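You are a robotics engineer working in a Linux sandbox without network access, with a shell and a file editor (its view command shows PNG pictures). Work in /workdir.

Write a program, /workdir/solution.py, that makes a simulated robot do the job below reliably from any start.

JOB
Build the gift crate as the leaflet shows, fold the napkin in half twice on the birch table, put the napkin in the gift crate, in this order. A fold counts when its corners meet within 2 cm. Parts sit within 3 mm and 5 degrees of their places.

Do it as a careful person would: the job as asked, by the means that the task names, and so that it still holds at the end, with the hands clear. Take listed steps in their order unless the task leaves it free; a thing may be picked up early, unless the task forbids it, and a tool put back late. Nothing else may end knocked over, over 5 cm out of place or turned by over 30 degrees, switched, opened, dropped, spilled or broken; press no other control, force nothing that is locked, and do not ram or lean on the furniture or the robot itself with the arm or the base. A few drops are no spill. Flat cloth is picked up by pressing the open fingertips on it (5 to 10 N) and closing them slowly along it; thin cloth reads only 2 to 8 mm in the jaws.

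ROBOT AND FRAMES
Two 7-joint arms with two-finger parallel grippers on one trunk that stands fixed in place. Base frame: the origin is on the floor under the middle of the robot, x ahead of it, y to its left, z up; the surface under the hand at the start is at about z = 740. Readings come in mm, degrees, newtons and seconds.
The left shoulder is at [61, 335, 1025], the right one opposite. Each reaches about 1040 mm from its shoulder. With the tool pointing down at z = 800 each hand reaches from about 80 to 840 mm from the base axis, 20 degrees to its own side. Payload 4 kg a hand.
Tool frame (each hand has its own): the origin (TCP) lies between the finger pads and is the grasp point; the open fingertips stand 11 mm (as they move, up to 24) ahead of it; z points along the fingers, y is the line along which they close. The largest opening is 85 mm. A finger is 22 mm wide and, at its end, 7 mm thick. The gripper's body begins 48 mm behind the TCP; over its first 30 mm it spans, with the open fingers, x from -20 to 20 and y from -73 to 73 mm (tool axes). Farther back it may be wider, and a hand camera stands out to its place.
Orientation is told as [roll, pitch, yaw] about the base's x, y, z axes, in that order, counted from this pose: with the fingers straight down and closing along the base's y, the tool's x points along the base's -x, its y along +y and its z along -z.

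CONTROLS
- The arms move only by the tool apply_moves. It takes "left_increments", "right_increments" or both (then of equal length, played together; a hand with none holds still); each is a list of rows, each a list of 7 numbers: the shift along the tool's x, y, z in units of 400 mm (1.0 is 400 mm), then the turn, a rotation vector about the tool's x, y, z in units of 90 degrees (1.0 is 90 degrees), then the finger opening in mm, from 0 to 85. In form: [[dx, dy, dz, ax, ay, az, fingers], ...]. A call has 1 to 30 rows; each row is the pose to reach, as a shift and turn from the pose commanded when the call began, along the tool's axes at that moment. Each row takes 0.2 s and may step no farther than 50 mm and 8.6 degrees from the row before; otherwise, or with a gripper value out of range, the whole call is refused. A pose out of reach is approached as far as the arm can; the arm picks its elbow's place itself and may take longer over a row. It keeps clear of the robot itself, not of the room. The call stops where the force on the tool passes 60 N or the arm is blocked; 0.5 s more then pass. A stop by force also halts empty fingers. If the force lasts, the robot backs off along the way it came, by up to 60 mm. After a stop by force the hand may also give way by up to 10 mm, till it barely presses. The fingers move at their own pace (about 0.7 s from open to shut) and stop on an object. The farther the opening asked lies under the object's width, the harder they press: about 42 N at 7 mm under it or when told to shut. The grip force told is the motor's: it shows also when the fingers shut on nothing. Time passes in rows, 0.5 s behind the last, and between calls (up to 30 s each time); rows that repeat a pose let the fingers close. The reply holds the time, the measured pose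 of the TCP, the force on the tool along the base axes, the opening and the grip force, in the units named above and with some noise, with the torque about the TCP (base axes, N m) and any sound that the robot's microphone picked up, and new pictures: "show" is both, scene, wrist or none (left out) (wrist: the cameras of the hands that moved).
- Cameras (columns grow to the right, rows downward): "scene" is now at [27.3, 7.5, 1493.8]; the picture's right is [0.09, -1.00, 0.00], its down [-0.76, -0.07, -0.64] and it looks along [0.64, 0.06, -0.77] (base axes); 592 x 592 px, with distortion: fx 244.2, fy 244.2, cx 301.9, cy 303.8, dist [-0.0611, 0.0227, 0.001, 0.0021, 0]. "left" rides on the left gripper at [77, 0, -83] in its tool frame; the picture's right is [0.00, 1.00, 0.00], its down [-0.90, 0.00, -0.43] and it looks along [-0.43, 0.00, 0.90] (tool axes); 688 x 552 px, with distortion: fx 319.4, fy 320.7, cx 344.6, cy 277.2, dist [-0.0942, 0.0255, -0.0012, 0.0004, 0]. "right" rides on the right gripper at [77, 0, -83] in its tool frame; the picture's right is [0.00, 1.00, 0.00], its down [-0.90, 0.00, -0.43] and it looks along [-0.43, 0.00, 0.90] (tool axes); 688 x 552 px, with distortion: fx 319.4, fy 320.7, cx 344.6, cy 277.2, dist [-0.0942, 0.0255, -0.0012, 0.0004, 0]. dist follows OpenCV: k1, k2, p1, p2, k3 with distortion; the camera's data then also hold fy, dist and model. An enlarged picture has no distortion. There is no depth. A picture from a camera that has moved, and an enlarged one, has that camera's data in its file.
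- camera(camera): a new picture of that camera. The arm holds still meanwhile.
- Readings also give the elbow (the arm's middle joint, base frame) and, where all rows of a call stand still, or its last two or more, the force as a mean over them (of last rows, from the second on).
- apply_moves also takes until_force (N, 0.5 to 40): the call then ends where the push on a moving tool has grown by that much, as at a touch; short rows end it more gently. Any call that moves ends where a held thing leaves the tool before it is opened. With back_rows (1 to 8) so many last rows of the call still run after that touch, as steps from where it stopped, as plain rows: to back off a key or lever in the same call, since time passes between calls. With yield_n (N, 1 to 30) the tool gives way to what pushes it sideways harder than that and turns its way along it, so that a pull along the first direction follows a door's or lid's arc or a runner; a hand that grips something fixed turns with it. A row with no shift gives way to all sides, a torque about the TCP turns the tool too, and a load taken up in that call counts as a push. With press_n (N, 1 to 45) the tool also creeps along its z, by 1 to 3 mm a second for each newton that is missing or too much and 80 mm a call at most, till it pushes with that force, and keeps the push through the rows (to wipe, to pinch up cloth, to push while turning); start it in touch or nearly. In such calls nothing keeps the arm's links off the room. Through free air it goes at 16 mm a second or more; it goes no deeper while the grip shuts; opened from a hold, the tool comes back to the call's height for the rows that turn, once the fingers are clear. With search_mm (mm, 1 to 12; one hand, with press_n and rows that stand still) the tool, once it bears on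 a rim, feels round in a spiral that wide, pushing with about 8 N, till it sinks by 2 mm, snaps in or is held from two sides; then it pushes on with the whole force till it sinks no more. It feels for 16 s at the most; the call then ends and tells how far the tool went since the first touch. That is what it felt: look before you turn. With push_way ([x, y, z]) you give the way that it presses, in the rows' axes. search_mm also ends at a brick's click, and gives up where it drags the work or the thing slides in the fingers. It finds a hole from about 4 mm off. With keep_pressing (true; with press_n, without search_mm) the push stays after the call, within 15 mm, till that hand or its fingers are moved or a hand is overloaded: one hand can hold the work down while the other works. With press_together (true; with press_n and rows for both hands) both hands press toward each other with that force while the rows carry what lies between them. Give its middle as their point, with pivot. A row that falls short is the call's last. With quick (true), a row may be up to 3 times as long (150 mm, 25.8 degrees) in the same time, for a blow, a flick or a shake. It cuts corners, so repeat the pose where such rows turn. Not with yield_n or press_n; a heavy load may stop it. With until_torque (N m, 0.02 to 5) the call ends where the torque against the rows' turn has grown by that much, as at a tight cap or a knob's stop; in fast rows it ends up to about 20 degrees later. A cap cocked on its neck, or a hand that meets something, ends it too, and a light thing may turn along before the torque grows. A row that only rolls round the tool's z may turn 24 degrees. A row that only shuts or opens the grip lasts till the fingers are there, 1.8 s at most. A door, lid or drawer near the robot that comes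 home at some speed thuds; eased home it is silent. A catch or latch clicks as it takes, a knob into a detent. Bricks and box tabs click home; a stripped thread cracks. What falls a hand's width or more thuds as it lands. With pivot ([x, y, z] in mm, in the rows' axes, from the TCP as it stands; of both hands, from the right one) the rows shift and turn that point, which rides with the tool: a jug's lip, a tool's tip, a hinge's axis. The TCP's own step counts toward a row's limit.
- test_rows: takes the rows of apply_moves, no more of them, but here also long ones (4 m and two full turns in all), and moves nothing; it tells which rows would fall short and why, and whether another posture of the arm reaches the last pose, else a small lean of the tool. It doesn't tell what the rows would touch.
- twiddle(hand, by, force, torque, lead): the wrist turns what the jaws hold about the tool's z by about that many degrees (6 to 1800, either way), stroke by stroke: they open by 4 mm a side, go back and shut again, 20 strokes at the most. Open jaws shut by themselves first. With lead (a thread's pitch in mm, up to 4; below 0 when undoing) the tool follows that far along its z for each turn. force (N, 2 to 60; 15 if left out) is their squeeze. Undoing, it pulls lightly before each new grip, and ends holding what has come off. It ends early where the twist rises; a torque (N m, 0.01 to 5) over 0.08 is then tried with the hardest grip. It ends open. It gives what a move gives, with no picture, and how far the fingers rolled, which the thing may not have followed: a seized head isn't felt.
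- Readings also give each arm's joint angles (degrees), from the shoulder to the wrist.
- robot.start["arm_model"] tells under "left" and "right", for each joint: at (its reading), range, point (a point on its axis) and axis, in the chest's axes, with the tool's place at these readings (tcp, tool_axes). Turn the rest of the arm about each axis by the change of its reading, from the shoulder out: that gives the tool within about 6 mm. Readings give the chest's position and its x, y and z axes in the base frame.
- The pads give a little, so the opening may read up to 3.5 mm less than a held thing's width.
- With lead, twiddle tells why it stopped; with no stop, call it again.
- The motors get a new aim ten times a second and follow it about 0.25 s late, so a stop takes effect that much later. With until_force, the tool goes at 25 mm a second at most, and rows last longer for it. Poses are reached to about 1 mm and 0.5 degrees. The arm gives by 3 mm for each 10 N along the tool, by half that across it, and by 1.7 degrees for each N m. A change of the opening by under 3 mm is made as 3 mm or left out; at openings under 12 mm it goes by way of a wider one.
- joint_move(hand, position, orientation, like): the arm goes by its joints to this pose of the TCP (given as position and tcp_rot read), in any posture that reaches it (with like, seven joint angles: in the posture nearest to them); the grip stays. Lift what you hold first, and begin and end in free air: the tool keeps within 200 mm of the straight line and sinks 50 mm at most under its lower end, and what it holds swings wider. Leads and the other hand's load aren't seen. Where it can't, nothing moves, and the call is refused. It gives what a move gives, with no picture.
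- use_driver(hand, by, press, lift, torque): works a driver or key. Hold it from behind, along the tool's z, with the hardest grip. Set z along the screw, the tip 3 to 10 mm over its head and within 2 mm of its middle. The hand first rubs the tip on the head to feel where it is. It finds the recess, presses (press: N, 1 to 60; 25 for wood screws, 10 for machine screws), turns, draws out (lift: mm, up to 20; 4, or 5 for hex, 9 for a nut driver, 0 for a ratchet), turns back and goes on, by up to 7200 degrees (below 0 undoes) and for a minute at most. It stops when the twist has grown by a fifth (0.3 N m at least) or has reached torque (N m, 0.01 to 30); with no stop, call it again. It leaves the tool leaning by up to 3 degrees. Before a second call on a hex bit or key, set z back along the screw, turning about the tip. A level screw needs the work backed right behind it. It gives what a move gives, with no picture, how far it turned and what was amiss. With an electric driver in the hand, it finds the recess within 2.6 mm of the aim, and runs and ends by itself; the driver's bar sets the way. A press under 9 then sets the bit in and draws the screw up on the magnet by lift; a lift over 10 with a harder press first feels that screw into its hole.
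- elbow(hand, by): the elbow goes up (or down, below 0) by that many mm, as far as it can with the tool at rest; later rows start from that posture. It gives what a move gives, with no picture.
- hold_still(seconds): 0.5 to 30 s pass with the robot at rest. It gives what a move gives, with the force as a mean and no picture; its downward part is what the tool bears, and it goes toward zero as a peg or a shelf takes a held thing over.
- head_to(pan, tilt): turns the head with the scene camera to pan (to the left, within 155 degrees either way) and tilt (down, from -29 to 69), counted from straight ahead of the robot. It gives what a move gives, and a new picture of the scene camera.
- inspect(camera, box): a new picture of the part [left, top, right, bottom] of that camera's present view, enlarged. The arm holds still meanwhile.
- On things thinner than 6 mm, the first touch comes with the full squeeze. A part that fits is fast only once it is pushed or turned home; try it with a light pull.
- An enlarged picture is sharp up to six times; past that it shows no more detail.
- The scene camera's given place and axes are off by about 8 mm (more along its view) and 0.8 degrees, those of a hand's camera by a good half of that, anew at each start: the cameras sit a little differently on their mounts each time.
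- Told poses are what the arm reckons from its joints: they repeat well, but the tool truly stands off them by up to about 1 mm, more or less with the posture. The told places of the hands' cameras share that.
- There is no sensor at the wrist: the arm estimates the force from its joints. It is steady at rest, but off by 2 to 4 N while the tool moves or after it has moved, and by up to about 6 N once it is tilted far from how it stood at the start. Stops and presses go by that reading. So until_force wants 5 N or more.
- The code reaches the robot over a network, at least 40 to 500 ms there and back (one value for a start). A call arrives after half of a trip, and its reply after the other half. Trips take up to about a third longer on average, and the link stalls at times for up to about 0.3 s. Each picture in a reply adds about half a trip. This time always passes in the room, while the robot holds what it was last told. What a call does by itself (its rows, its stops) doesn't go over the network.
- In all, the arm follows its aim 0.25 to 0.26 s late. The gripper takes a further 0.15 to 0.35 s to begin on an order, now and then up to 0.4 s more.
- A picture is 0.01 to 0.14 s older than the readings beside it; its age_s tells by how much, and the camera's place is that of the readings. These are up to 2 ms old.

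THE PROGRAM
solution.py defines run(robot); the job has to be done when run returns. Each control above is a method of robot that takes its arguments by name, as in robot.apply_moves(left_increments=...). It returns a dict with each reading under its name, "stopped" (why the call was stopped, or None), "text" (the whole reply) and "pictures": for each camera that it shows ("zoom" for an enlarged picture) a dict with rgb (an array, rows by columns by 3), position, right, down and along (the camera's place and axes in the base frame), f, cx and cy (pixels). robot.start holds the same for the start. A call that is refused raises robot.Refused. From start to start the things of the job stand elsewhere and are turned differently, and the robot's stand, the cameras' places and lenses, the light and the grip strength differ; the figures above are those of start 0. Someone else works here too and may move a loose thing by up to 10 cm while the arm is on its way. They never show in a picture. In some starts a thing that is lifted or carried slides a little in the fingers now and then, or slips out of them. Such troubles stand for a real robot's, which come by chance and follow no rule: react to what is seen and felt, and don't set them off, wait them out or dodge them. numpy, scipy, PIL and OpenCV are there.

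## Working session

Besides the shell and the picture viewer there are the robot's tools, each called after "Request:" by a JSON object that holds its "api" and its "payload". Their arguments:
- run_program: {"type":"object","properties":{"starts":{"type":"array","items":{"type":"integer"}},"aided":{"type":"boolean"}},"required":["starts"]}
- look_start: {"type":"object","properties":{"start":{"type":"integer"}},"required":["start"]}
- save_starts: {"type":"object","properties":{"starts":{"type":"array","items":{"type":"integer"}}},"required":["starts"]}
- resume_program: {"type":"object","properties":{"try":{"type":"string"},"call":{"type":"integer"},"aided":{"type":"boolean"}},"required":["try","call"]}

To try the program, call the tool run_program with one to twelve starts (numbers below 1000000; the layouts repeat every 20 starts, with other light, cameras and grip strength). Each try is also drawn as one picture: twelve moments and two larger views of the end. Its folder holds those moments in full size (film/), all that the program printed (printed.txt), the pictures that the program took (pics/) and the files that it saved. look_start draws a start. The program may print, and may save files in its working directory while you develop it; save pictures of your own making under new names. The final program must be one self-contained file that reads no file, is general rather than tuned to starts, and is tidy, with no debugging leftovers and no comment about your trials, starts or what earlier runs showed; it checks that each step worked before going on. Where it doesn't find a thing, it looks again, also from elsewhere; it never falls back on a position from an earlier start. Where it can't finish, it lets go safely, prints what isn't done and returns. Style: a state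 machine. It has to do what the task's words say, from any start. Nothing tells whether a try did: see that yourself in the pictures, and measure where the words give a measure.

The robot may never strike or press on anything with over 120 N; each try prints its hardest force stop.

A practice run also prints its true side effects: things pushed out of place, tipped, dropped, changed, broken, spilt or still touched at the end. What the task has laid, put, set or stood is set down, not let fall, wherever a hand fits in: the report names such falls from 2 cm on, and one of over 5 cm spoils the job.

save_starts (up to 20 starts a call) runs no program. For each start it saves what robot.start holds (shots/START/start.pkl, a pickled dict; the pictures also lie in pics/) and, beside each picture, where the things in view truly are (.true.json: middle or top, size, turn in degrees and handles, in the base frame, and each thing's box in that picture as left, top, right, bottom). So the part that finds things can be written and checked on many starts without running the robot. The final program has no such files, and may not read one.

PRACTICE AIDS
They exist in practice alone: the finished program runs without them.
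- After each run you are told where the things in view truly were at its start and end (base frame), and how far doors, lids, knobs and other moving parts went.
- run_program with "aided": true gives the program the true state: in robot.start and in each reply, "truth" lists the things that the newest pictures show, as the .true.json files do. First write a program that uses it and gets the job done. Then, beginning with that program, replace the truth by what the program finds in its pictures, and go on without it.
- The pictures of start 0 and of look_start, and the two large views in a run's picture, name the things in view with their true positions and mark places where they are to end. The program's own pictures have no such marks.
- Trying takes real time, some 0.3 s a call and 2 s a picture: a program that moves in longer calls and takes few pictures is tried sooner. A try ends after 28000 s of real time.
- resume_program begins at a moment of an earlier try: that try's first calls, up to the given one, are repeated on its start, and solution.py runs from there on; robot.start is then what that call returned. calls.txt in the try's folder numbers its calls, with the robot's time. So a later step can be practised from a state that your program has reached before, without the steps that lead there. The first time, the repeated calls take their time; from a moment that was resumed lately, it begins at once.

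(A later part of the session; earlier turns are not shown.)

```bash
cd /workdir && ls && ls keep | tail -20 && wc -l src/*.py && cat src/g_fold.py
```

```text
dev
keep
pics
runs
shots
solution.py
src
start0
v
calib_pegs.py
clean_142.py
d_cloth_old.py
g_fold_107.py
g_fold_112.py
g_fold_113.py
g_fold_corner.py
src_122
src_130
src_133
src_138
src_140
src_142
src_crate1
src_hang
src_pre_u
   371 src/a_core.py
   272 src/b_slats.py
   222 src/c_crate.py
   169 src/d_cloth.py
   398 src/f_build.py
   574 src/g_fold.py
   132 src/z_run.py
  2138 total


# ---------------------------------------------------------------- folding the napkin

PINCH_OPENING, PINCH_PRESS = 33.0, 7.0
LEAST_PINCH = 1.25      # the jaws read at least this much with a sure hold on the open napkin
LEAST_PLEAT = 2.65      # and this much with both layers of the half doubled between them
SPREAD_SIDE = 284.0     # the square to whose corners the fingertips draw the napkin
PINCH_INSET = 17.0      # from the open napkin's sides to where the hands pinch it
HALF_INSET = 30.0       # from the half's end to the fingertip that holds it down
OVERHANG = 25.0         # of the quarter over the table's edge; more would droop
FROM_CORNER = 56.0      # where it is gripped there; nearer to its middle, the loose corners would fall open


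def rolled(yaw, roll):
    """The tool's axes with the fingers closing across a yaw, and the hand tipped to the left."""
    return turn(heading(yaw), -roll) @ tool_axes(yaw + 180)


def closing_rows(widths):
    """Rows in which a hand keeps its pose, and only its fingers move."""
    return [[0.0] * 6 + [float(width)] for width in widths]


def gap_between(first, second):
    """The least room between two hands at these poses."""
    a, b = (position + HAND_BALLS[:, :3] @ axes.T for position, axes in (first, second))
    return float((np.linalg.norm(a[:, None] - b, axis=-1) - HAND_BALLS[:, 3] - HAND_BALLS[:, 3:]).min())


class Carry:
    """Both hands with cloth between their fingertips.

    A stop is their middle, then the yaw of the line from the right one to the left, and their span.
    """

    def __init__(self, left, right):
        self.hands = (left, right)
        line = left.tip - right.tip
        self.stop = np.hstack([right.tip + line / 2, yaw_of(line), np.linalg.norm(line[:2])])
        self.own_axes = [turn(UP, -self.yaw) @ hand.axes for hand in self.hands]

    @property
    def middle(self):
        return self.stop[:3]

    @property
    def yaw(self):
        return self.stop[3]

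    @property
    def span(self):
        return self.stop[4]

    def poses(self, stop):
        yaw, span = stop[3:]
        return [hand.within_reach(stop[:3] + heading(yaw) * hand.sign * span / 2, turn(UP, yaw) @ axes)
                for hand, axes in zip(self.hands, self.own_axes)]

    def go(self, *stops, step=12.0):
        """Through the stops; what a stop leaves out stays as it was."""
        poses = []
        for middle, *rest in stops:
            stop = np.array([*middle, *rest, *self.stop[3 + len(rest):]])
            count = int(max(dist(stop[:3], self.middle) / 45, abs(stop[3] - self.yaw) / 10)) + 1
            poses += [self.poses(between) for between in np.linspace(self.stop, stop, count + 1)[1:]]
            self.stop = stop
        go_together(self.hands, poses, step)
        dbg('carried', self.stop.round(), [h.width for h in self.hands], [h.reply[h.side + '_ft_force'][1] for h in self.hands], tc(self.hands[0].robot) if self.stop[2] > 800 else '')

    @property
    def firm(self):
        return min(hand.width for hand in self.hands) > LEAST_PINCH


class Folder:
    """The states that fold the napkin and lay it in the crate. Each returns the state that follows."""

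    def __init__(self, work):
        self.work, self.left, self.right = work, work.left, work.right
        self.hands = (self.left, self.right)
        self.near_edge = self.left_edge = None      # the table's
        self.lane = self.fold_lane = None           # the y at which the napkin is spread, and laid once folded
        self.tray = self.bundle = self.carry = None
        self.half = self.left_end = self.lies_at = self.off_middle = None
        self.folds = 0
        self.open_side = 180                        # the yaw toward which the quarter shows four loose edges

    # -- seeing

    def over_table(self, x, y, height):
        return np.array([x, y, self.work.table_z + height])

    def from_edge(self, ahead, y, height):
        return self.over_table(self.near_edge + ahead, y, height)

    def travel(self, hand, pose, opening=None):
        self.work.travel(hand, pose, self.work.table_z + CARRY_HEIGHT, opening)

    def park_right(self):
        self.work.keep_posture(self.right)
        self.travel(self.right, (self.over_table(400, self.work.crate.middle[1] - 330, 320), tool_axes(-90)), 60)

    def look_at(self, point, yaw, distance, opening=85):
        self.travel(self.left, self.left.within_reach(point, tool_axes(yaw), distance), opening)
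        return self.left.look()

    def cloth_in(self, view, height=2.0):
        work = self.work
        grid = Grid((self.near_edge - 30, work.crate.middle[1]), (self.near_edge + 600, self.left_edge + 70),
                    work.table_z + height, 1.0)
        return Cloth(view, grid, ~work.crate.covers(grid.points) & (work.stand.gap_to(grid.points) > 0))

    def survey(self, point, distance, height=2.0):
        """The napkin as the left hand sees it from above a place."""
        self.park_right()
        self.work.keep_posture(self.left)
        cloth = self.cloth_in(self.look_at(point - [0, 30, 0], 90, distance), height)
        dbg('cam', cloth.view.picture['position'])
        dbg('survey', round(cloth.area), cloth.count, cloth.fields.shape[:2], cloth.middle.round(), round(cloth.yaw), round(cloth.size(cloth.ahead)), round(cloth.size(cloth.aside)), tl())
        return cloth

    # -- handling

    def on_table(self, hand, point, yaw, opening):
        """The pose with both open fingertips on the table; the hand leans if the arm needs it."""
        for lean in sorted(range(-30, 31, 2), key=abs):
            axes = tool_axes(yaw, lean)
            pose = (at_height(point, self.work.table_z) - axes[:, 2] * fingertip_reach(opening), axes)
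            if hand.reaches(*pose):
                return pose
        raise Trouble("the napkin is out of reach")

    def hover(self, poses, opening):
        """Brings the hands over their poses, each from its own side."""
        room = max(0.0, 300 - (poses[0][0][1] - poses[1][0][1])) / 2
        dbg('hands gap', gap_between(*poses))
        for hand, (position, axes) in zip(self.hands, poses):
            beside = at_height(position, self.work.table_z + CARRY_HEIGHT) + [0, hand.sign * room, 0]
            self.travel(hand, hand.within_reach(beside, axes, 0), opening)
        go_together(self.hands, [[raised(pose, 60) for pose in poses]], 25)

    def touch_down(self, poses, height):
        go_together(self.hands, [[raised(pose, height) for pose in poses]], 20)
        for hand, pose in zip(self.hands, poses):
            hand.settle(*raised(pose, height))
            hand.feel(*raised(pose, -8), 5)

    def pinch(self, cloth, points):
        """Presses the open fingertips on the cloth and shuts them along it in stages. Tells whether both hold it."""
        yaw = yaw_of(points[0] - points[1])
        dbg('pinch at', np.round(points, 1)[:, :2].tolist())
        poses = [self.on_table(hand, point, yaw + own, PINCH_OPENING)
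                 for hand, point, own in zip(self.hands, points, (0, -180))]
        self.hover(poses, PINCH_OPENING)
        if not cloth.still_shows_in(self.left.look()):
            self.withdraw()
            return False
        self.touch_down(poses, 14)
        rows = closing_rows([*np.linspace(PINCH_OPENING, 20, 6), 20, 20, *np.linspace(20, 12, 6), *[12] * 4, *[0] * 5])
        reply = self.work.robot.apply_moves(left_increments=rows, right_increments=rows, press_n=PINCH_PRESS)
        for hand in self.hands:
            hand.note(reply)
            hand.opening = 0.0
        dbg('pinch', [h.width for h in self.hands], tc(self.work.robot))
        self.carry = Carry(*self.hands)
        if not self.carry.firm:
            self.let_go()
            return False
        return True

    def shove_up(self, cloth, edge, outward, inset):
        """With one fingertip on the cloth, the other shoves its edge up against it. Tells whether they were there.

        The hand rolls as the fingers near each other, so that the outer one keeps to the table.
        """
        left, opening, thickness = self.left, inset + 10.0, 2.0
        level = self.on_table(left, edge, nearest_turn(yaw_of(outward) + 90, 180, 180), opening)[1]
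        inner = at_height(edge - outward * inset, self.work.table_z + thickness)

        def pose_at(width):
            roll = turn(np.cross(UP, outward), np.degrees(np.arcsin(thickness / (width + 7))))
            return inner + roll @ (outward * width / 2 - level[:, 2] * fingertip_reach(width)), roll @ level

        start = pose_at(opening)
        self.travel(left, raised(start, 60), opening)
        if not cloth.still_shows_in(left.look()):
            return False
        left.go(raised(start, 18), step=15)
        left.settle(*raised(start, 18))
        left.feel(*raised(start, -8), 5)
        widths = [opening, *np.linspace(opening, 12, int((opening - 12) / 3.2) + 1), *[12] * 3, *[0] * 5]
        rows = []
        for reached, left.opening in zip(widths, widths[1:]):
            position, axes = pose_at(max(reached, 12))
            rows.append(left.row((position + left.position - start[0], axes)))
        left.note(self.work.robot.apply_moves(left_increments=rows, press_n=PINCH_PRESS))
        dbg('plough', left.width, left.tip.round(1), tc(self.work.robot))
        return True

    def pat(self, middle, along):
        """Presses the open fingertips down along an edge of the cloth; the arm's give makes about 12 N of it."""
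        left, axes = self.left, tool_axes(nearest_turn(yaw_of(along) + 90, 135, 180))
        spots = [at_height(middle + along * offset, self.work.table_z) for offset in (45, 25, -35, -55)]
        poses = [left.within_reach(spot, axes, fingertip_reach(PINCH_OPENING)) for spot in spots]
        self.work.travel(left, raised(poses[0], 32), min(left.position[2], poses[0][0][2] + 90), PINCH_OPENING)
        for pose in poses:
            left.go(raised(pose, 32))
            left.command([raised(pose, height) for height in (20, 10, 4, *[-1.5] * 5, 8, 20, 32)])

    def withdraw(self):
        """Both hands up, then apart."""
        up = [hand.tip + UP * max(0.0, self.work.table_z + 95 - hand.tip[2]) for hand in self.hands]
        room = np.array([0, max(0.0, 260 - (up[0][1] - up[1][1])) / 2, 0])
        go_together(self.hands, [[hand.within_reach(tip + room * hand.sign * share, hand.axes)
                                  for hand, tip in zip(self.hands, up)] for share in (0, 1)], 20)

    def let_go(self, brush=UP):
        for hand in self.hands:
            hand.opening = 36.0
        command_all({hand: [hand.pose] * 3 for hand in self.hands})
        go_together(self.hands, [[(hand.position + brush, hand.axes) for hand in self.hands]], 6)
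        self.withdraw()

    def draw_apart(self, starts, ends):
        """Presses the shut fingertips on two points of the cloth and slides them to others."""
        def poses_at(points, lean):
            return [hand.within_reach(at_height(point, self.work.table_z),
                                      turn(heading(0), -hand.sign * lean) @ tool_axes(yaw))
                    for hand, point, yaw in zip(self.hands, points, (150, -90))]

        leans = [lean for lean in (0, 12, 24, 36) if gap_between(*poses_at(starts, lean)) > 0]
        if not leans:
            raise Trouble("the napkin's corners lie too close together")
        starts, ends = poses_at(starts, leans[0]), poses_at(ends, 0)
        self.hover(starts, 0)
        self.touch_down(starts, 28)
        ways = [hand.way(start, end) for hand, start, end in zip(self.hands, starts, ends)]
        count = int(max(max(dist(start[0], end[0]) / 12, angle / 5)
                        for start, end, (_, angle) in zip(starts, ends, ways))) + 1
        for shares in np.array_split(np.linspace(0, 1, count + 1)[1:], count // 26 + 1):
            if command_all({hand: [raised(pose_at(share), hand.tip[2] - self.work.table_z) for share in shares]
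                            for hand, (pose_at, _) in zip(self.hands, ways)}, press_n=5):
                raise Interrupted(self.left.stopped)
        dbg('dragged', [h.tip.round() for h in self.hands])
        self.withdraw()

    def spread_corners(self):
        """The corners of the square to which the napkin is drawn, clear of the tray: two near, two far."""
        far = np.array([self.from_edge(318, self.lane + hand.sign * SPREAD_SIDE / 2, 0) for hand in self.hands])
        while self.tray.gap_to(np.linspace(*far, 30)).min() < 24:
            far[:, 0] -= 1
        return far - [SPREAD_SIDE, 0, 0], far

    # -- states: out of the tray

    def get_to_know(self):
        """Sets the left camera right by the crate's pegs, and finds the table's edges."""
        work, left = self.work, self.left
        mark(work.robot, 'built')
        self.park_right()
        left.take_posture(self.over_table(430, 300, 320), 90)
        inside = self.over_table(420, work.crate.middle[1] + 370, 0)
        view = self.look_at(inside, 90, 360)
        view.cast = left.cast = colour_cast(view, inside)
        dbg('cast', left.cast)
        views = [self.look_at(work.crate.middle + UP * PEG_HEIGHT, yaw, distance, 0)
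                 for yaw, distance in ((20, 330), (0, 140), (90, 230), (180, 130), (225, 310))]
        mount, stray = calibrate_on_pegs(views, work.crate)
        dbg('mount L', mount, stray)
        if stray > 1.2:
            left.take_posture(self.over_table(430, 400, 320), 90)
            work.locate_crate(self.right, len(LEAFLET), -90)
            return self.get_to_know
        left.mount = mount
        view.set_mount(mount)
        self.near_edge = inside[0] - table_edge(view, inside, heading(180), 245, 0.15)
        inside = self.from_edge(170, inside[1] + 200, 0)
        self.left_edge = inside[1] + table_edge(view, inside, heading(90), 230, 0.08) - 4.5
        crate_end = work.crate.pegs()[:, 1].max() + 20
        self.lane = max(crate_end + 215, min(self.left_edge - 280, 335))
        self.fold_lane = max(crate_end + 205, 230)
        dbg('edges', self.near_edge, self.left_edge, self.lane)
        self.bundle = self.cloth_in(view, 25).middle
        return self.draw_out

    def draw_out(self):
        """Takes the bundle by a crest of its near edge and draws it out of the tray, toward the robot."""
        left = self.left
        view = self.look_at(at_height(self.bundle, self.work.table_z + TRAY_HEIGHT), 180, 200)
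        cloth = self.cloth_in(view, 22)
        self.tray = find_tray(view, at_height(cloth.middle, self.work.table_z + TRAY_HEIGHT), 25)
        ahead, aside = heading(self.tray.yaw), heading(self.tray.yaw + 90)
< truncated lines 328-332 >
...), 50)
        if not cloth.still_shows_in(left.look()):
            return self.take_stock
        left.go(pose, step=12)
        left.opening = 0.0
        left.note(self.work.robot.apply_moves(left_increments=closing_rows((42, 34, 26, 18, 0, 0, 0))))
        dbg('snatch', left.width)
        if left.width < LEAST_PINCH:
            left.grip(50)
            left.go(raised(pose, 70), step=18)
            return self.take_stock
        tips = [self.over_table(*crest[:2], 45), self.over_table(*(crest - ahead * 70)[:2], 35),
                self.from_edge(40, self.lane, 25), self.from_edge(40, self.lane, 5)]
        left.go(*(left.within_reach(tip, axes) for tip in tips), step=15)
        left.grip(40)
        left.go(left.within_reach(left.tip + UP * 90, axes), step=18)
        return self.spread_near

    def spread_near(self):
        """Draws the two near corners apart; where room is short, they go over the table's edge."""
        cloth = self.survey(self.from_edge(180, self.lane + 30, 0), 330)
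        if not cloth.found:
            return self.take_stock
        ends = self.spread_corners()[0]
        overhang = max(0.0, self.near_edge + 22 - ends[0, 0])
        starts = [cloth.farthest(yaw, 15, cloth.farthest(yaw, 15)[0] + overhang) for yaw in (125, 235)]
        lead = np.mean(starts, 0)[0] - cloth.farthest(180, 1)[0]
        dbg('lead', round(lead), round(overhang))
        ends[:, 0] = max(ends[0, 0] + overhang, self.near_edge + lead - 50)
        self.draw_apart(starts, ends)
        return self.spread_far

    def spread_far(self):
        """Draws the two far corners apart and away, which also rolls out what is tucked under at the near ones."""
        cloth = self.survey(self.from_edge(180, self.lane + 30, 0), 330)
        if not cloth.found:
            return self.take_stock
        self.draw_apart([cloth.farthest(yaw, 15) for yaw in (45, -45)], self.spread_corners()[1])
        return self.pinch_middle

    # -- states: the folds

    def pinch_middle(self):
        """Pinches the open napkin at both ends of its middle line."""
        cloth = self.survey(self.from_edge(170, self.lane, 0), 300)
        mark(self.work.robot, 'flat')
        rows, columns = cloth.fields.shape[:2]
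        hangs_over = cloth.border(cloth.middle, -cloth.ahead)[0] < self.near_edge + 12
        if columns != 8 or not 8 - hangs_over <= rows <= 8 or cloth.count < 46:
            return self.spread_near
        on_stripe = cloth.fields[-5:-3].mean(0)
        on_stripe = on_stripe[np.isfinite(on_stripe[:, 0])]
        if len(on_stripe) < 6:
            return self.spread_near
        to_hem = -cloth.ahead if hangs_over else cloth.to_hem(cloth.ahead)
        hem_beside, points = cloth.to_hem(cloth.aside), []
        for rough, outward, nearer in zip(on_stripe[[-1, 0]], (cloth.aside, -cloth.aside), (1, 3)):
            middle = cloth.stripe(cloth.border(rough, outward) - outward * FIELD / 2, cloth.ahead)
            middle = middle + to_hem * STRIPE / 2 - cloth.ahead * nearer
            points.append(cloth.border(middle, outward) - outward * (PINCH_INSET - STRIPE * (hem_beside @ outward > 0)))
        return self.lay_half if self.pinch(cloth, points) else self.pinch_middle

    def lay_half(self):
        """Lifts the napkin, so that it hangs in halves, and draws it over the table's edge onto the top."""
        carry, start = self.carry, self.carry.middle
        carry.go((start + UP * 20, carry.yaw, min(NAPKIN_SIDE - 2 * PINCH_INSET, carry.span + 9)), (start + UP * 70,))
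        if not carry.firm:
            carry.go((start + UP * 5,))
            self.let_go()
            return self.spread_near
        carry.go((start + UP * 185,))
        carry.go((self.from_edge(-15, self.fold_lane, 185), 90), step=18)
        carry.go(*((self.from_edge(ahead, self.fold_lane, height),)
                   for ahead, height in ((-15, 60), (25, 25), (120, 14), (262, 6))))
        self.let_go(np.array([20, 0, 4]))
        self.lies_at, self.folds = self.from_edge(190, self.fold_lane, 0), 1
        return self.pinch_half

    def pinch_half(self):
        """Takes both layers of the half at the middle of its right end. A pleat with a kink in it is made again."""
        cloth = self.survey(self.lies_at, 260, 3)
        mark(self.work.robot, 'half')
        if cloth.folds != 1:
            return self.take_stock
        left, ahead, aside = self.left, cloth.ahead, cloth.aside
        self.work.progress = "the crate is built and the napkin is folded once"
        ends = []
        for outward in (aside, -aside):
            crease = cloth.border(cloth.middle + outward * 120, ahead)
            on_stripe = cloth.stripe(crease - ahead * 72, ahead)
            ends.append(cloth.border(on_stripe - ahead * 13, outward, 8))
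            dbg('top length', (crease - cloth.stripe(crease - ahead * 75, ahead)) @ ahead)
        ends[0] = ends[0] + aside * STRIPE * (cloth.to_hem(aside) @ aside > 0)
        recess = (cloth.stripe(ends[1] + aside * 39 - ahead * 12, aside) - ends[1]) @ aside - FIELD - STRIPE / 2
        dbg('ends', ends, 'recess', round(recess, 1))
        recess = float(np.clip(recess, 0, 7))
        self.half, self.left_end = cloth, ends[0] - aside * recess / 2
        if not self.shove_up(cloth, ends[1], -aside, HALF_INSET + recess):
            return self.pinch_half
        kinked = left.width > 6 and self.work.visits["pinch_half"] < 3
        if left.width > LEAST_PLEAT and not kinked:
            return self.lay_quarter
        left.grip(36)
        left.go(raised(left.pose, 40), step=12)
        self.pat(ends[1] + aside * 9, ahead)
        dbg('plough undone', tc(self.work.robot))
        return self.pinch_half

    def lay_quarter(self):
        """Carries the right end over to the left one, lets go, and strokes out the strip that was pinched."""
        left, ahead, aside = self.left, self.half.ahead, self.half.aside
        start, axes = left.tip, left.axes
        end = self.left_end - aside * (HALF_INSET + 6) - ahead * 7
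        arc = [left.within_reach(at_height(start + (end - start) * share, self.work.table_z + height), axes)
               for share, height in ((0.04, 30), (0.25, 90), (0.5, 130), (0.6, 122), (0.8, 75), (0.93, 35), (1, 20))]
        left.go(*arc, step=12)
        dbg('over', left.width, tc(self.work.robot))
        left.grip(36)
        left.go(*(left.within_reach(left.tip + aside * out + UP * up, left.axes)
                  for out, up in ((20, 3), (35, 20), (35, 50))), step=10)
        dbg('QUARTER', tc(self.work.robot))
        self.folds = 2
        return self.smooth_quarter

    def smooth_quarter(self):
        """Pats down the edge that the fingers have bent up."""
        cloth = self.survey(self.left_end - self.half.aside * 45, 200, 5)
        self.pat(cloth.border(cloth.middle, cloth.aside, 50) - cloth.aside * 8, cloth.ahead)
        dbg('patted', 1, tc(self.work.robot))
        self.lies_at, self.open_side = cloth.middle, 180
        return self.slide_to_edge

    # -- states: into the crate

    def slide_to_edge(self):
        """Slides and turns the quarter under the open fingertips, till its open side stands out over the left edge."""
        left, opening, inset = self.left, 70.0, 55.0
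        cloth = self.survey(self.lies_at + [0, 30, 0], 200, 5)
        mark(self.work.robot, 'quarter')
        if not cloth.found or (self.open_side == 180 and cloth.folds != 2):
            return self.take_stock
        self.work.progress = "the crate is built and the napkin is folded twice"
        self.lies_at = cloth.middle
        facing = nearest_turn(cloth.yaw, self.open_side, 90)
        spot = cloth.border(cloth.middle, -heading(facing), 40) + heading(facing) * (QUARTER_SIDE - inset)
        goal = self.from_edge(125, self.left_edge + OVERHANG - inset, 5)
        start, end = (left.within_reach(point - UP * 2, tool_axes(yaw), fingertip_reach(opening))
                      for point, yaw in ((spot, facing), (goal, 90)))
        self.travel(left, raised(start, 60), opening)
        if not cloth.still_shows_in(left.look()):
            return self.slide_to_edge
        left.go(raised(start, 16), step=15)
        left.feel(*raised(start, -8), 5)
        end = raised(end, left.position[2] - start[0][2])
        left.command(left.path([end], max(8.0, dist(spot, goal) / 28), 5), press_n=4)
        left.go(raised(left.pose, 70), step=12)
        dbg('slid', left.tip.round(), tc(self.work.robot))
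        self.lies_at, self.open_side = goal - [0, 20, 0], 90
        return self.take_by_faces

    def take_by_faces(self):
        """Grips what stands out over the edge, with one finger above it and one below."""
        left, opening = self.left, 56.0
        cloth = self.survey(self.lies_at, 200, 4)
        if not cloth.found:
            return self.take_stock
        self.lies_at = cloth.middle
        overhang = cloth.border(cloth.middle, -cloth.aside, 40)[1] + QUARTER_SIDE - self.left_edge
        dbg('overhang', overhang)
        if abs(overhang - OVERHANG) > 10 or abs(cloth.yaw) > 8:
            return self.slide_to_edge
        corner = cloth.border(cloth.middle + cloth.aside * 30, cloth.ahead, 20)
        edge = self.over_table(corner[0] - FROM_CORNER, self.left_edge, 0)
        self.off_middle, axes = edge[0] - cloth.middle[0], rolled(0, 45)

        def lower_tip_at(beyond, height, width=opening):
            return edge + [0, beyond, height] + axes @ [0, width / 2, -fingertip_reach(width)], axes

        self.travel(left, left.within_reach(edge + UP * 130, rolled(0, 0)), opening)
        if not cloth.still_shows_in(left.look(), self.left_edge - 10):
            return self.take_by_faces
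        left.go(lower_tip_at(38, 25), step=20)
        left.go(lower_tip_at(38, -32), step=10)
        if left.feel(*lower_tip_at(6, -32), 9):
            dbg('edge touched', st(left))
            edge[1] += left.position[1] - lower_tip_at(0, -32)[0][1]
        left.go(lower_tip_at(6, -4), step=5)
        rows = []
        for left.opening in (48, 40, 32, 24, 16, 12, 0, 0, 0):
            rows.append(left.row(lower_tip_at(6, 0, max(left.opening, 4))))
        left.note(self.work.robot.apply_moves(left_increments=rows))
        dbg('faces', left.width, left.tip - edge, left.reply['left_ft_force'], tc(self.work.robot))
        if left.width > 2.3:
            return self.lay_in_crate
        left.grip(opening)
        left.go(lower_tip_at(6, -32), lower_tip_at(38, -32), lower_tip_at(38, 25), step=10)
        return self.take_by_faces

    def lay_in_crate(self):
        """Hangs the quarter into the crate, with its crease on the right, and lays it down toward the left."""
        work, left, start = self.work, self.left, self.left.tip

        def over_crate(beside, height, roll=0):
            yaw = nearest_turn(work.crate.yaw, 0, 90)
            tip = work.crate.middle + heading(yaw) * self.off_middle + heading(yaw + 90) * beside + UP * height
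            return left.within_reach(tip, rolled(yaw, roll))

        left.go(*(left.within_reach(start + [0, -back, up], rolled(0, roll))
                  for back, up, roll in ((4, 25, 45), (45, 100, 30), (100, 185, 0))), step=13)
        dbg('hang', left.width, tc(work.robot))
        left.go(over_crate(160, 195), step=20)
        grid = Grid(work.crate.middle - 260, work.crate.middle + 260, work.crate.middle[2], 2.5)
        seen, fit = find_crate(left.look(), grid, len(LEAFLET), work.crate.yaw)
        dbg('refind', seen.middle - work.crate.middle, seen.yaw - work.crate.yaw, fit)
        if fit > 0.5 and dist(seen.middle, work.crate.middle) > 12:
            work.crate = seen
        left.go(over_crate(-105, 195), step=20)
        dbg('hang', left.width, tc(work.robot))
        left.go(*(over_crate(*stop) for stop in ((-105, 170, 0), (-68, 138, 4), (-30, 100, 8), (10, 62, 11),
                                                 (44, 28, 15), (58, 9, 15))), step=12)
        dbg('down', left.width, tc(work.robot))
        left.grip(20)
        left.go(over_crate(64, 19, 15), over_crate(64, 90, 15), step=8)
        dbg('IN', tc(work.robot), work.crate.middle, work.crate.yaw)
        return self.check_crate

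    def check_crate(self):
        """The napkin has to lie flat between the walls, and these as they were built."""
        work = self.work
        view = self.look_at(work.crate.middle, 90, 200)
        dbg('cam', view.picture['position'])
        grid = Grid(work.crate.middle - 150, work.crate.middle + 150, work.crate.middle[2] + 5, 1.0)
        cloth = Cloth(view, grid, work.crate.covers(grid.points, -18))
        dbg('END', tl())
        dbg('in crate', cloth.area, cloth.count, cloth.size(cloth.ahead), cloth.size(cloth.aside))
        if not cloth.found:
            return self.take_stock
        work.progress = "the napkin is in the crate"
        if cloth.folds != 2:
            raise Trouble("the napkin has not stayed flat and folded")
        if not all(slat_sits(view, work.crate.place_of(step)) for step in range(-4, 0)):
            raise Trouble("a slat has not stayed in its place")
        return None

    # -- states: after a mishap

    def take_stock(self):
        """Looks for the napkin, and goes on from the shape in which it lies."""
        cloth = self.survey(self.from_edge(240, self.lane + 30, 0), 370)
        if not cloth.found:
            return self.check_crate
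        if not self.tray or self.tray.gap_to(cloth.middle) < 0:
            self.bundle = cloth.middle
            return self.draw_out
        self.lies_at, self.folds = cloth.middle, cloth.folds if cloth.folds <= self.folds else 0
        return (self.spread_near, self.pinch_half, self.slide_to_edge)[self.folds]

    def recover(self):
        """After a stopped move: draws what is still held clear of the table's edges, and lets go."""
        work = self.work
        dbg(st(self.left)); dbg(st(self.right))
        dbg('int', [[l for l in h.reply['text'].split('\n') if 'row' in l] for h in self.hands], [h.look().width for h in self.hands])
        holding = [hand for hand in self.hands if hand.holds]
        if holding and self.tray:
            held = np.mean([hand.tip for hand in holding], 0)
            if held[0] < self.near_edge + 80 or held[1] > self.left_edge - 80:
                for hand in self.hands:
                    if not hand.holds:
                        work.reset_arm(hand)
                stops = (self.from_edge(60, self.fold_lane, max(25.0, held[2] - work.table_z)),
                         self.from_edge(120, self.fold_lane, 25), self.from_edge(280, self.fold_lane, 10))
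                go_together(holding, [[hand.within_reach(hand.tip + stop - held, hand.axes) for hand in holding]
                                      for stop in stops], 15)
        work.let_go_safely()
        for hand in self.hands:
            work.reset_arm(hand)
        return self.take_stock if self.lane else self.get_to_know
```

```bash
cd /workdir && cat dev/mk dev/seq dev/sub.py; ls runs/143_start407; cat runs/143_start407/log.txt | cut -c1-220 | tail -90
```

```text
# usage: mk eN [run to restore from]
cd /workdir; cat src/*.py dev/util.py dev/$1.py > solution.py
if [ -n "$2" ]; then python3 - $2 >> solution.py <<'F'
import sys
exec(open('dev/off.py').read())
out={}
for r in sys.argv[1].split(','):
    s=run_start(r); c=tcrate(s); k=tstand(s); L=open(f'runs/{r}/log.txt').read()
    e=re.search(r'edges (.*)',L); t=re.search(r'\ntray \[(.*?)\] (\S+)',L)
    out[r]=dict(mountR=run_mount(r).tolist(),castR=[float(x) for x in re.findall(r'\[([^\]]*)\]',[l for l in L.split('\n') if l.startswith('mount [')][0])[-1].split()] if '\nmount [' in '\n'+L else [0.05,-0.1],crate=(c.middle.tolist(),c.yaw),stand=(k.corner.tolist(),yaw_of(k.axes[:,0])),mount=logvec(r,'mount L').tolist() if 'mount L' in L else None,cast=logvec(r,'cast').tolist() if e else None,
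      edges=[float(x) for x in e.group(1).split()] if e else None,tray=([float(x) for x in t.group(1).split()],float(t.group(2))) if t else None)
print('SAVED=',list(out.values()))
F
fi
python3 -c "import solution"
cd /workdir; for r in runs/$1_*; do echo -n "${r:14} "; grep -E "^(- |INTERRUPTED|TROUBLE|not measured|does not sit|still|edge touched|plough [0-9])" $r/log.txt | sed 's/^- //; s/INTERRUPTED.*left the tool.*/SLIP/; s/INTERRUPTED \(.\{20\}\).*/INT(\1)/; s/not measured.*/NOTMEAS/; s/^still 0 [0-9]$//; s/^plough \([0-9.]*\).*/w\1/; s/edge touched.*/EDGE/' | grep -v "^$" | tr '\n' ' ' | sed 's/choose_slat inspect_slat take_slat aim_slat thread_slat seat_slat check_slat /./g; s/choose_slat inspect_slat take_slat regrip_slat inspect_slat take_slat aim_slat thread_slat seat_slat check_slat /r/g; s/make_ready get_to_know //; s/get_to_know draw_out spread_near spread_far pinch_middle lay_half /|N /; s/pinch_half //g; s/lay_quarter smooth_quarter slide_to_edge take_by_faces lay_in_crate check_crate/|OK/; s/_slat//g; s/does not sit search_crate/search/g' | cut -c1-380 | tr -d '\n'; grep -E "^(survey|END)" $r/log.txt | grep -o "all=[0-9]*" | tail -4 | tr '\n' ' '; echo; done
def sub(path, old, new):
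    s=open(path).read(); assert s.count(old)==1,(path,old,s.count(old)); open(path,'w').write(s.replace(old,new))
def between(path, a, b, new):
    s=open(path).read(); i=s.index(a); j=s.index(b,i) if b else len(s); assert s.count(a)==1,a; open(path,'w').write(s[:i]+new+s[j:])
A,B,C,D,Fb,G,Z=['src/'+n+'.py' for n in 'a_core b_slats c_crate d_cloth f_build g_fold z_run'.split()]
calls.txt
film
film.png
log.txt
pics
printed.txt
solution.py
hands gap 110.17772099355841
dragged [array([521., 396., 741.]), array([521., 114., 741.])]
- pinch_middle
cam [ 371.6  148.9 1122.9]
survey 34244 24 (4, 8) [498. 267. 743.] 14 146 293 T[[383, 380, 741], [401, 381, 752], [476, 95, 741], [404, 324, 742]] d03=60 d12=296 all=300
- spread_near
cam [ 383.1  178.  1152.4]
survey 34106 25 (4, 8) [498. 267. 743.] 14 146 293 T[[383, 380, 741], [401, 381, 752], [476, 95, 741], [404, 324, 742]] d03=60 d12=296 all=300
lead 62 0
hands gap 78.54898603917451
dragged [array([238., 396., 743.]), array([238., 112., 742.])]
- spread_far
cam [ 383.5  177.9 1152.4]
survey 37081 25 (4, 8) [283. 276. 743.] 3 157 292 T[[208, 419, 741], [212, 402, 751], [227, 100, 743], [224, 356, 741]] d03=65 d12=302 all=320
hands gap 117.35746745428219
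dragged [array([521., 396., 741.]), array([521., 112., 741.])]
- pinch_middle
cam [ 372.5  148.3 1123.1]
survey 37520 23 (4, 7) [492. 252. 743.] 18 160 298 T[[384, 375, 741], [389, 356, 751], [484, 66, 741], [407, 312, 741]] d03=67 d12=305 all=325
- spread_near
cam [ 383.2  178.5 1152.8]
survey 37436 23 (4, 7) [493. 251. 743.] 17 159 300 T[[384, 375, 741], [389, 356, 751], [484, 66, 741], [407, 312, 741]] d03=67 d12=305 all=325
lead 56 0
hands gap 96.15760984720825
dragged [array([238., 397., 743.]), array([236., 112., 741.])]
- spread_far
cam [ 383.4  177.4 1152.7]
survey 37988 27 (5, 8) [288. 272. 743.] 1 160 290 T[[223, 422, 741], [224, 403, 750], [224, 97, 741], [233, 354, 741]] d03=69 d12=306 all=325
hands gap 120.27740083768606
dragged [array([521., 396., 741.]), array([521., 113., 741.])]
- pinch_middle
cam [ 372.3  147.5 1121.8]
survey 38875 26 (4, 8) [489. 272. 743.] 21 162 304 T[[377, 396, 741], [380, 373, 750], [490, 85, 743], [402, 330, 741]] d03=71 d12=308 all=331
- spread_near
cam [ 383.5  177.4 1152.4]
survey 38739 26 (4, 8) [489. 272. 743.] 20 160 306 T[[377, 396, 741], [380, 373, 750], [490, 85, 743], [402, 330, 741]] d03=71 d12=308 all=331
lead 65 0
hands gap 99.85123163371767
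dragged [array([238., 396., 743.]), array([237., 113., 741.])]
- spread_far
cam [ 382.9  176.7 1152.1]
survey 38367 13 (3, 5) [287. 271. 743.] 1 159 294 T[[224, 424, 741], [221, 402, 752], [224, 96, 742], [232, 352, 741]] d03=72 d12=306 all=328
hands gap 118.47167645354608
dragged [array([521., 396., 741.]), array([521., 112., 742.])]
- pinch_middle
cam [ 371.9  147.7 1123.6]
survey 39522 24 (4, 8) [489. 272. 743.] 21 161 306 T[[379, 400, 741], [379, 373, 747], [491, 84, 743], [403, 330, 741]] d03=74 d12=310 all=335
- spread_near
cam [ 383.9  177.7 1152.1]
survey 39305 25 (4, 8) [489. 272. 743.] 20 161 309 T[[379, 400, 741], [379, 373, 747], [491, 84, 743], [403, 330, 741]] d03=74 d12=310 all=335
lead 68 0
hands gap 103.63002220558204
dragged [array([238., 396., 743.]), array([237., 112., 741.])]
- spread_far
cam [ 383.2  176.8 1152. ]
survey 38713 13 (3, 5) [288. 272. 743.] 2 158 294 T[[223, 424, 741], [220, 403, 752], [226, 97, 743], [232, 349, 741]] d03=76 d12=306 all=327
hands gap 118.40903605429943
dragged [array([520., 397., 741.]), array([520., 113., 741.])]
- pinch_middle
cam [ 372.3  147.5 1122.2]
survey 39644 24 (4, 8) [485. 274. 743.] 20 160 312 T[[377, 405, 741], [376, 376, 747], [488, 87, 745], [401, 332, 741]] d03=77 d12=310 all=337
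- spread_near
cam [ 384.8  177.9 1152.6]
survey 39602 25 (4, 8) [486. 274. 743.] 20 160 314 T[[377, 405, 741], [376, 376, 747], [488, 87, 745], [401, 332, 741]] d03=77 d12=310 all=337
lead 70 0
hands gap 104.46018387190887
dragged [array([238., 397., 743.]), array([237., 113., 741.])]
- spread_far
cam [ 382.7  177.2 1152. ]
survey 38760 13 (3, 5) [286. 271. 743.] 1 157 296 T[[224, 426, 741], [220, 403, 748], [225, 96, 742], [231, 348, 741]] d03=78 d12=307 all=330
hands gap 117.50236843241834
dragged [array([521., 396., 741.]), array([521., 111., 742.])]
- pinch_middle
cam [ 373.9  147.7 1122.3]
survey 40423 19 (4, 6) [485. 273. 743.] 20 162 316 T[[379, 407, 741], [374, 372, 748], [488, 85, 745], [403, 331, 741]] d03=80 d12=309 all=340
- spread_near
cam [ 384.   178.1 1152.7]
survey 40249 25 (4, 8) [485. 273. 743.] 19 161 317 T[[379, 407, 741], [374, 372, 748], [488, 85, 745], [403, 331, 741]] d03=80 d12=309 all=340
lead 73 0
hands gap 110.10551990910724
dragged [array([238., 397., 743.]), array([237., 111., 741.])]
- spread_far
cam [ 382.9  177.  1151.9]
survey 38522 13 (3, 5) [288. 267. 743.] 1 153 298 T[[227, 424, 741], [224, 400, 747], [225, 93, 742], [234, 344, 741]] d03=80 d12=307 all=331
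hands gap 115.81200252126774
dragged [array([521., 396., 741.]), array([522., 112., 741.])]
- pinch_middle
cam [ 371.8  148.7 1123.3]
survey 40665 25 (4, 8) [485. 274. 743.] 20 162 318 T[[380, 410, 741], [374, 371, 743], [489, 84, 744], [403, 330, 741]] d03=83 d12=309 all=344
TROUBLE spread_near keeps failing
```

```bash
cd /workdir && grep -n "" runs/143_start407/log.txt | sed -n '/lay_half/,$p' | head -70 | cut -c1-240; ls runs/143_start407/pics | tail -80 | tr '\n' ' '
```

```text
234:- lay_half
235:carried [377. 253. 811.  90. 284.] [2.1, 2.4] [0.4, 0.4] 
236:carried [377. 253. 926.  90. 284.] [2.1, 2.4] [-0.7, 0.3] 
237:carried [188. 230. 926.  90. 284.] [2.1, 2.4] [-0.8, 0.2] 
238:carried [465. 230. 747.  90. 284.] [2.1, 2.4] [0.1, -1.5] 
239:- pinch_half
240:cam [ 394.   123.7 1083.9]
241:survey 46671 32 (4, 8) [399. 228. 744.] -1 157 309 T[[324, 398, 742], [320, 79, 741], [321, 74, 741], [324, 394, 741]] d03=4 d12=5 all=324
242:top length 68.46062392242547
243:top length 74.55301691442801
244:hem [0.02 1.   0.  ] 0.12370824813842773 0.014164924621582031
245:ends [array([395.62, 390.64, 743.57]), array([388.18,  74.52, 743.57])] recess 4.0
246:still 0 0
247:plough 9.6 [389.5  98.5 740.7] 
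248:plough undone 
249:- pinch_half
250:cam [ 391.6  123.3 1082.3]
251:survey 46395 32 (4, 8) [399. 224. 744.] -1 157 307 T[[323, 392, 742], [321, 74, 741], [324, 69, 741], [324, 389, 741]] d03=3 d12=6 all=323
252:top length 67.88403814802162
253:top length 74.60187688378164
254:hem [0.02 1.   0.  ] 0.10769462585449219 0.015259742736816406
255:ends [array([395.35, 385.1 , 743.57]), array([389.15,  72.16, 743.57])] recess 1.9
256:still 0 0
257:plough 2.4 [390.5  97.7 740.5] 
258:plough undone 
259:- pinch_half
260:cam [ 393.3  122.8 1082.4]
261:survey 46175 32 (4, 8) [400. 221. 744.] -1 158 304 T[[323, 388, 742], [324, 70, 741], [326, 66, 741], [324, 386, 741]] d03=2 d12=4 all=322
262:top length 68.08437277003559
263:top length 75.33885333334959
264:hem [0.01 1.   0.  ] 0.12622404098510742 0.02046966552734375
265:ends [array([394.68, 382.38, 743.57]), array([389.75,  69.42, 743.57])] recess 0.6
266:still 0 0
267:plough 8.7 [390.5  90.2 740.7] 
268:- lay_quarter
269:over 8.4 
270:QUARTER 
271:- smooth_quarter
272:cam [ 395.4  230.2 1025.4]
273:survey 30039 12 (3, 5) [386. 267. 746.] -32 160 258 T[[321, 384, 742], [338, 382, 743], [271, 185, 741], [323, 382, 741]] d03=3 d12=208 all=208
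274:patted 1 
275:- slide_to_edge
276:cam [ 386.6  189.4 1027.5]
277:survey 30028 13 (3, 5) [385. 267. 746.] -32 160 256 T[[321, 384, 742], [338, 382, 743], [271, 185, 741], [323, 382, 741]] d03=3 d12=208 all=208
278:- take_stock
279:cam [ 442.4  178.2 1193.3]
280:survey 30039 12 (3, 5) [386. 267. 743.] -31 159 254 T[[321, 384, 742], [338, 382, 743], [271, 185, 741], [323, 382, 741]] d03=3 d12=208 all=208
281:- spread_near
282:cam [ 382.7  177.8 1152.7]
283:survey 30296 13 (3, 5) [386. 268. 743.] -32 160 257 T[[321, 384, 742], [338, 382, 743], [271, 185, 741], [323, 382, 741]] d03=3 d12=208 all=208
284:lead 62 0
285:hands gap 41.85096253619544
286:dragged [array([238., 396., 743.]), array([237., 113., 741.])]
287:- spread_far
288:cam [ 384.4  176.6 1151.9]
289:survey 32995 21 (4, 8) [278. 268. 743.] -12 144 278 T[[215, 413, 741], [233, 412, 747], [185, 129, 740], [224, 366, 740]] d03=48 d12=287 all=287
290:hands gap 110.17772099355841
291:dragged [array([521., 396., 741.]), array([521., 114., 741.])]
292:- pinch_middle
293:cam [ 371.6  148.9 1122.9]
294:survey 34244 24 (4, 8) [498. 267. 743.] 14 146 293 T[[383, 380, 741], [401, 381, 752], [476, 95, 741], [404, 324, 742]] d03=60 d12=296 all=300
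295:- spread_near
296:cam [ 383.1  178.  1152.4]
297:survey 34106 25 (4, 8) [498. 267. 743.] 14 146 293 T[[383, 380, 741], [401, 381, 752], [476, 95, 741], [404, 324, 742]] d03=60 d12=296 all=300
298:lead 62 0
299:hands gap 78.54898603917451
300:dragged [array([238., 396., 743.]), array([238., 112., 742.])]
301:- spread_far
302:cam [ 383.5  177.9 1152.4]
303:survey 37081 25 (4, 8) [283. 276. 743.] 3 157 292 T[[208, 419, 741], [212, 402, 751], [227, 100, 743], [224, 356, 741]] d03=65 d12=302 all=320
364_left.json 364_left.png 366_left.json 366_left.png 368_left.json 368_left.png 370_left.json 370_left.png 372_left.json 372_left.png 374_left.json 374_left.png 386_left.json 386_left.png 409_left.json 409_left.png 427_left.json 427_left.png 432_left.json 432_left.png 457_left.json 457_left.png 459_left.json 459_left.png 478_left.json 478_left.png 481_left.json 481_left.png 502_left.json 502_left.png 505_left.json 505_left.png 520_left.json 520_left.png 533_left.json 533_left.png 536_left.json 536_left.png 539_left.json 539_left.png 559_left.json 559_left.png 581_left.json 581_left.png 584_left.json 584_left.png 603_left.json 603_left.png 625_left.json 625_left.png 628_left.json 628_left.png 647_left.json 647_left.png 665_left.json 665_left.png 668_left.json 668_left.png 690_left.json 690_left.png 710_left.json 710_left.png 713_left.json 713_left.png 736_left.json 736_left.png 757_left.json 757_left.png 760_left.json 760_left.png 779_left.json 779_left.png 796_left.json 796_left.png 799_left.json 799_left.png 821_left.json 821_left.png 843_left.json 843_left.png 
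```

```bash
cd /workdir && sed -n 1,132p src/z_run.py; for r in 130 131 132 133 134 135 136 137 138 139 140 141 143; do grep -H -E "^plough [0-9]" runs/${r}_*/log.txt 2>/dev/null | awk -F'[: ]' '{printf "%s %s\n",$1,$3}' | awk '{a[$1]=a[$1]" "$2} END{for(k in a) if (split(a[k],z," ")>1 || z[1]>5.5) print k, a[k]}'; done
```

```text
# ---------------------------------------------------------------- the job

class Work:
    """The hands, and what is known of the table and the things on it."""

    def __init__(self, robot):
        self.robot = robot
        self.left, self.right = Hand(robot, "left"), Hand(robot, "right")
        self.table_z = 740.0
        self.stand = self.crate = None
        self.progress = "nothing is built"
        self.visits = collections.Counter()

    def note_progress(self, text):
        self.progress = text
        self.visits.clear()
        dbg('==', text, self.right.reply['time_s'])

    def travel(self, hand, pose, lowest, opening=None, balls=HAND_BALLS):
        """To a pose, no lower than given on the way. Goes round the leaflet, and makes wide turns in the open."""
        start, end = ((at_height(p, max(p[2], lowest)), axes) for p, axes in (hand.pose, pose))
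        spin = abs(hand.wrist_yaw(end[1]) - hand.wrist_yaw(start[1]))
        stops = [start, end]
        if dist(start[0][:2], end[0][:2]) < 5 and hand.position[2] > pose[0][2] and dist(start[1], end[1]) < 0.1:
            stops = []
        elif self.stand:
            if spin > 60 and min(dist(p[:2], hand.shoulder[:2]) for p in (start[0], end[0])) < 320:
                open_spot = self.stand.in_front(np.array([450.0, end[0][1], max(start[0][2], end[0][2])]))
                stops = [start, (open_spot, start[1]), (open_spot, end[1]), end]
            gaps = [self.stand.gap_to_hand(*way, balls) for way in [start] + hand.path(stops, 15)]
            if min(gaps) < min(20, gaps[0] - 2, gaps[-1] - 2):
                stops[1:1] = [(self.stand.in_front(start[0]), start[1])]
                stops[-1:-1] = [(self.stand.in_front(end[0]), end[1])]
        hand.go(*stops, pose, opening=opening)

    def measure_crate(self, hand, view, guess, built, reach, pegs=(0, 1, 2, 3)):
        """Takes the crate's pose from its pegs, enlarging them if they are faint. Tells whether they showed."""
        crate, fits = fit_crate([view], guess, built, reach, pegs)
        dbg('crate', crate.middle, round(crate.yaw, 2), fits)
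        if np.median(fits) < 0.3 or (len(pegs) == 2 and fits.min() < 0.3):
            zooms = [hand.look_closer(view, np.array([foot, foot + UP * PEG_HEIGHT]), 60)
                     for foot in guess.pegs()[list(pegs)]]
            crate, fits = fit_crate(zooms, guess, built, reach, pegs)
            dbg('crate zoom', crate.middle, round(crate.yaw, 2), fits)
            if np.sort(fits)[len(pegs) // 4] < 0.22:
                return False
        self.crate = crate
        return True

    def locate_crate(self, hand, built, about_yaw, views=()):
        """Measures the crate from above; where it is not as last seen, looks for it. Returns the last picture."""
        stations = itertools.chain(views, STATIONS[1:] + STATIONS[:1])
        guess, reach = self.crate, 4
        while True:
            if guess:
                yaw = nearest_turn(guess.yaw, about_yaw, 90)
                self.travel(hand, (guess.middle + UP * 180, tool_axes(yaw)), self.table_z + CARRY_HEIGHT,
                            min(hand.opening, SLAT_OPENING))
                view = hand.look()
                if self.measure_crate(hand, view, guess, built, reach):
                    return view
            view = next(stations, None)
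            if view is None:
                raise Trouble("the crate was not found")
            if not isinstance(view, View):
                self.travel(hand, (np.array(view) + UP * self.table_z, tool_axes(-90)), self.table_z + CARRY_HEIGHT)
                view = hand.look()
            grid = Grid((200, -500), (720, 280), self.table_z + BASE_HEIGHT, 2.5)
            guess, fit = find_crate(view, grid, built, self.crate.yaw if self.crate else 0.0)
            dbg('find crate', guess.middle, guess.yaw, fit)
            guess, reach = (guess if fit > 0.25 else None), 10

    def reset_arm(self, hand):
        """Lifts a hand clear of everything, and brings its arm into the working posture on its own side."""
        height = self.table_z + 320
        for z in np.arange(hand.position[2], height, 60.0) + 60:
            hand.command(hand.path([hand.passable(at_height(hand.position, min(z, height)), hand.axes)], 20)[:30])
        home = np.array([440, 380 * hand.sign, height])
        try:
            hand.take_posture(home, 90 * hand.sign)
        except self.robot.Refused:
            hand.command(hand.path([(home, hand.axes)], 40)[:30])
            hand.take_posture(home, 90 * hand.sign)

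    def keep_posture(self, hand):
        """An elbow creeps inward from move to move; this brings it out again before the arm gets stuck."""
        if hand.joints[2] > 8:
            self.reset_arm(hand)

    def make_ready(self):
        """Brings the left hand out of the way and the right arm into its working posture."""
        self.left.rise(1060)
        self.left.go((np.array([400, 420, 1080.0]), tool_axes(40)))
        self.reset_arm(self.right)
        return Builder(self, Folder(self).get_to_know).get_to_know

    def recover(self):
        return self.make_ready

    def let_go_safely(self):
        """Sets down what the hands hold, opens them and lifts them."""
        holding = [hand for hand in (self.left, self.right) if hand.holds]
        for hand in holding * 3:
            if not hand.stopped:
                hand.feel(hand.position - UP * np.clip(hand.tip[2] - self.table_z - 4, 0, 120), hand.axes)
        for hand in holding:
            hand.grip(SLAT_OPENING)
        for hand in (self.left, self.right):
            hand.command(hand.path([raised(hand.pose, max(0.0, self.table_z + 130 - hand.position[2]))], 20))


def run(robot):
    work = Work(robot)
    state = work.make_ready
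    try:
        while state:
            work.visits[state.__name__] += 1
            if work.visits[state.__name__] > 8:
                raise Trouble(f"{state.__name__} keeps failing")
            try:
                dbg('-', state.__name__)
                state = state()
            except (Interrupted, robot.Refused) as why:
                dbg('INTERRUPTED', why, st(work.right))
                state = state.__self__.recover
        print("The crate is built and the folded napkin lies in it.")
    except Trouble as trouble:
        dbg('TROUBLE', trouble)
        work.let_go_safely()
        print(f"Not finished: {trouble}; {work.progress}.")
runs/130_start228/log.txt  2.8 2.4 1.2
runs/131_start265/log.txt  2.8 8.8
runs/131_start264/log.txt  3.2 7.6
runs/131_start263/log.txt  2.9 2.9
runs/131_start262/log.txt  4.0 4.0
runs/131_start270/log.txt  3.5 6.1
runs/134_start280/log.txt  2.0 3.6
runs/136_start299/log.txt  9.1 4.5
runs/137_start314/log.txt  8.8 8.0 7.7 3.2
runs/138_start320/log.txt  8.4 2.8
runs/138_start319/log.txt  9.8 9.8 9.8 4.7
runs/138_start316/log.txt  8.7 2.5 4.8
runs/138_start333/log.txt  8.4 8.0 2.4 2.8
runs/138_start322/log.txt  10.3 9.9 3.5
runs/139_start358/log.txt  6.8 7.2 4.4
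runs/139_start348/log.txt  7.6 7.6 3.1
runs/139_start356/log.txt  8.0 8.4 3.2
runs/139_start347/log.txt  8.6 9.4 3.1
runs/139_start354/log.txt  2.6 2.6 4.3
runs/140_start371/log.txt  8.1 7.5 7.5 8.5 7.5 8.1 7.5 7.5
runs/140_start362/log.txt  8.8 8.3 7.5 7.5 8.3 7.5 3.1
runs/140_start366/log.txt  9.7 3.2
runs/141_start371/log.txt  7.5
runs/143_start407/log.txt  9.6 2.4 8.7
runs/143_start439/log.txt  9.9 4.8
runs/143_start410/log.txt  9.2 4.8
```

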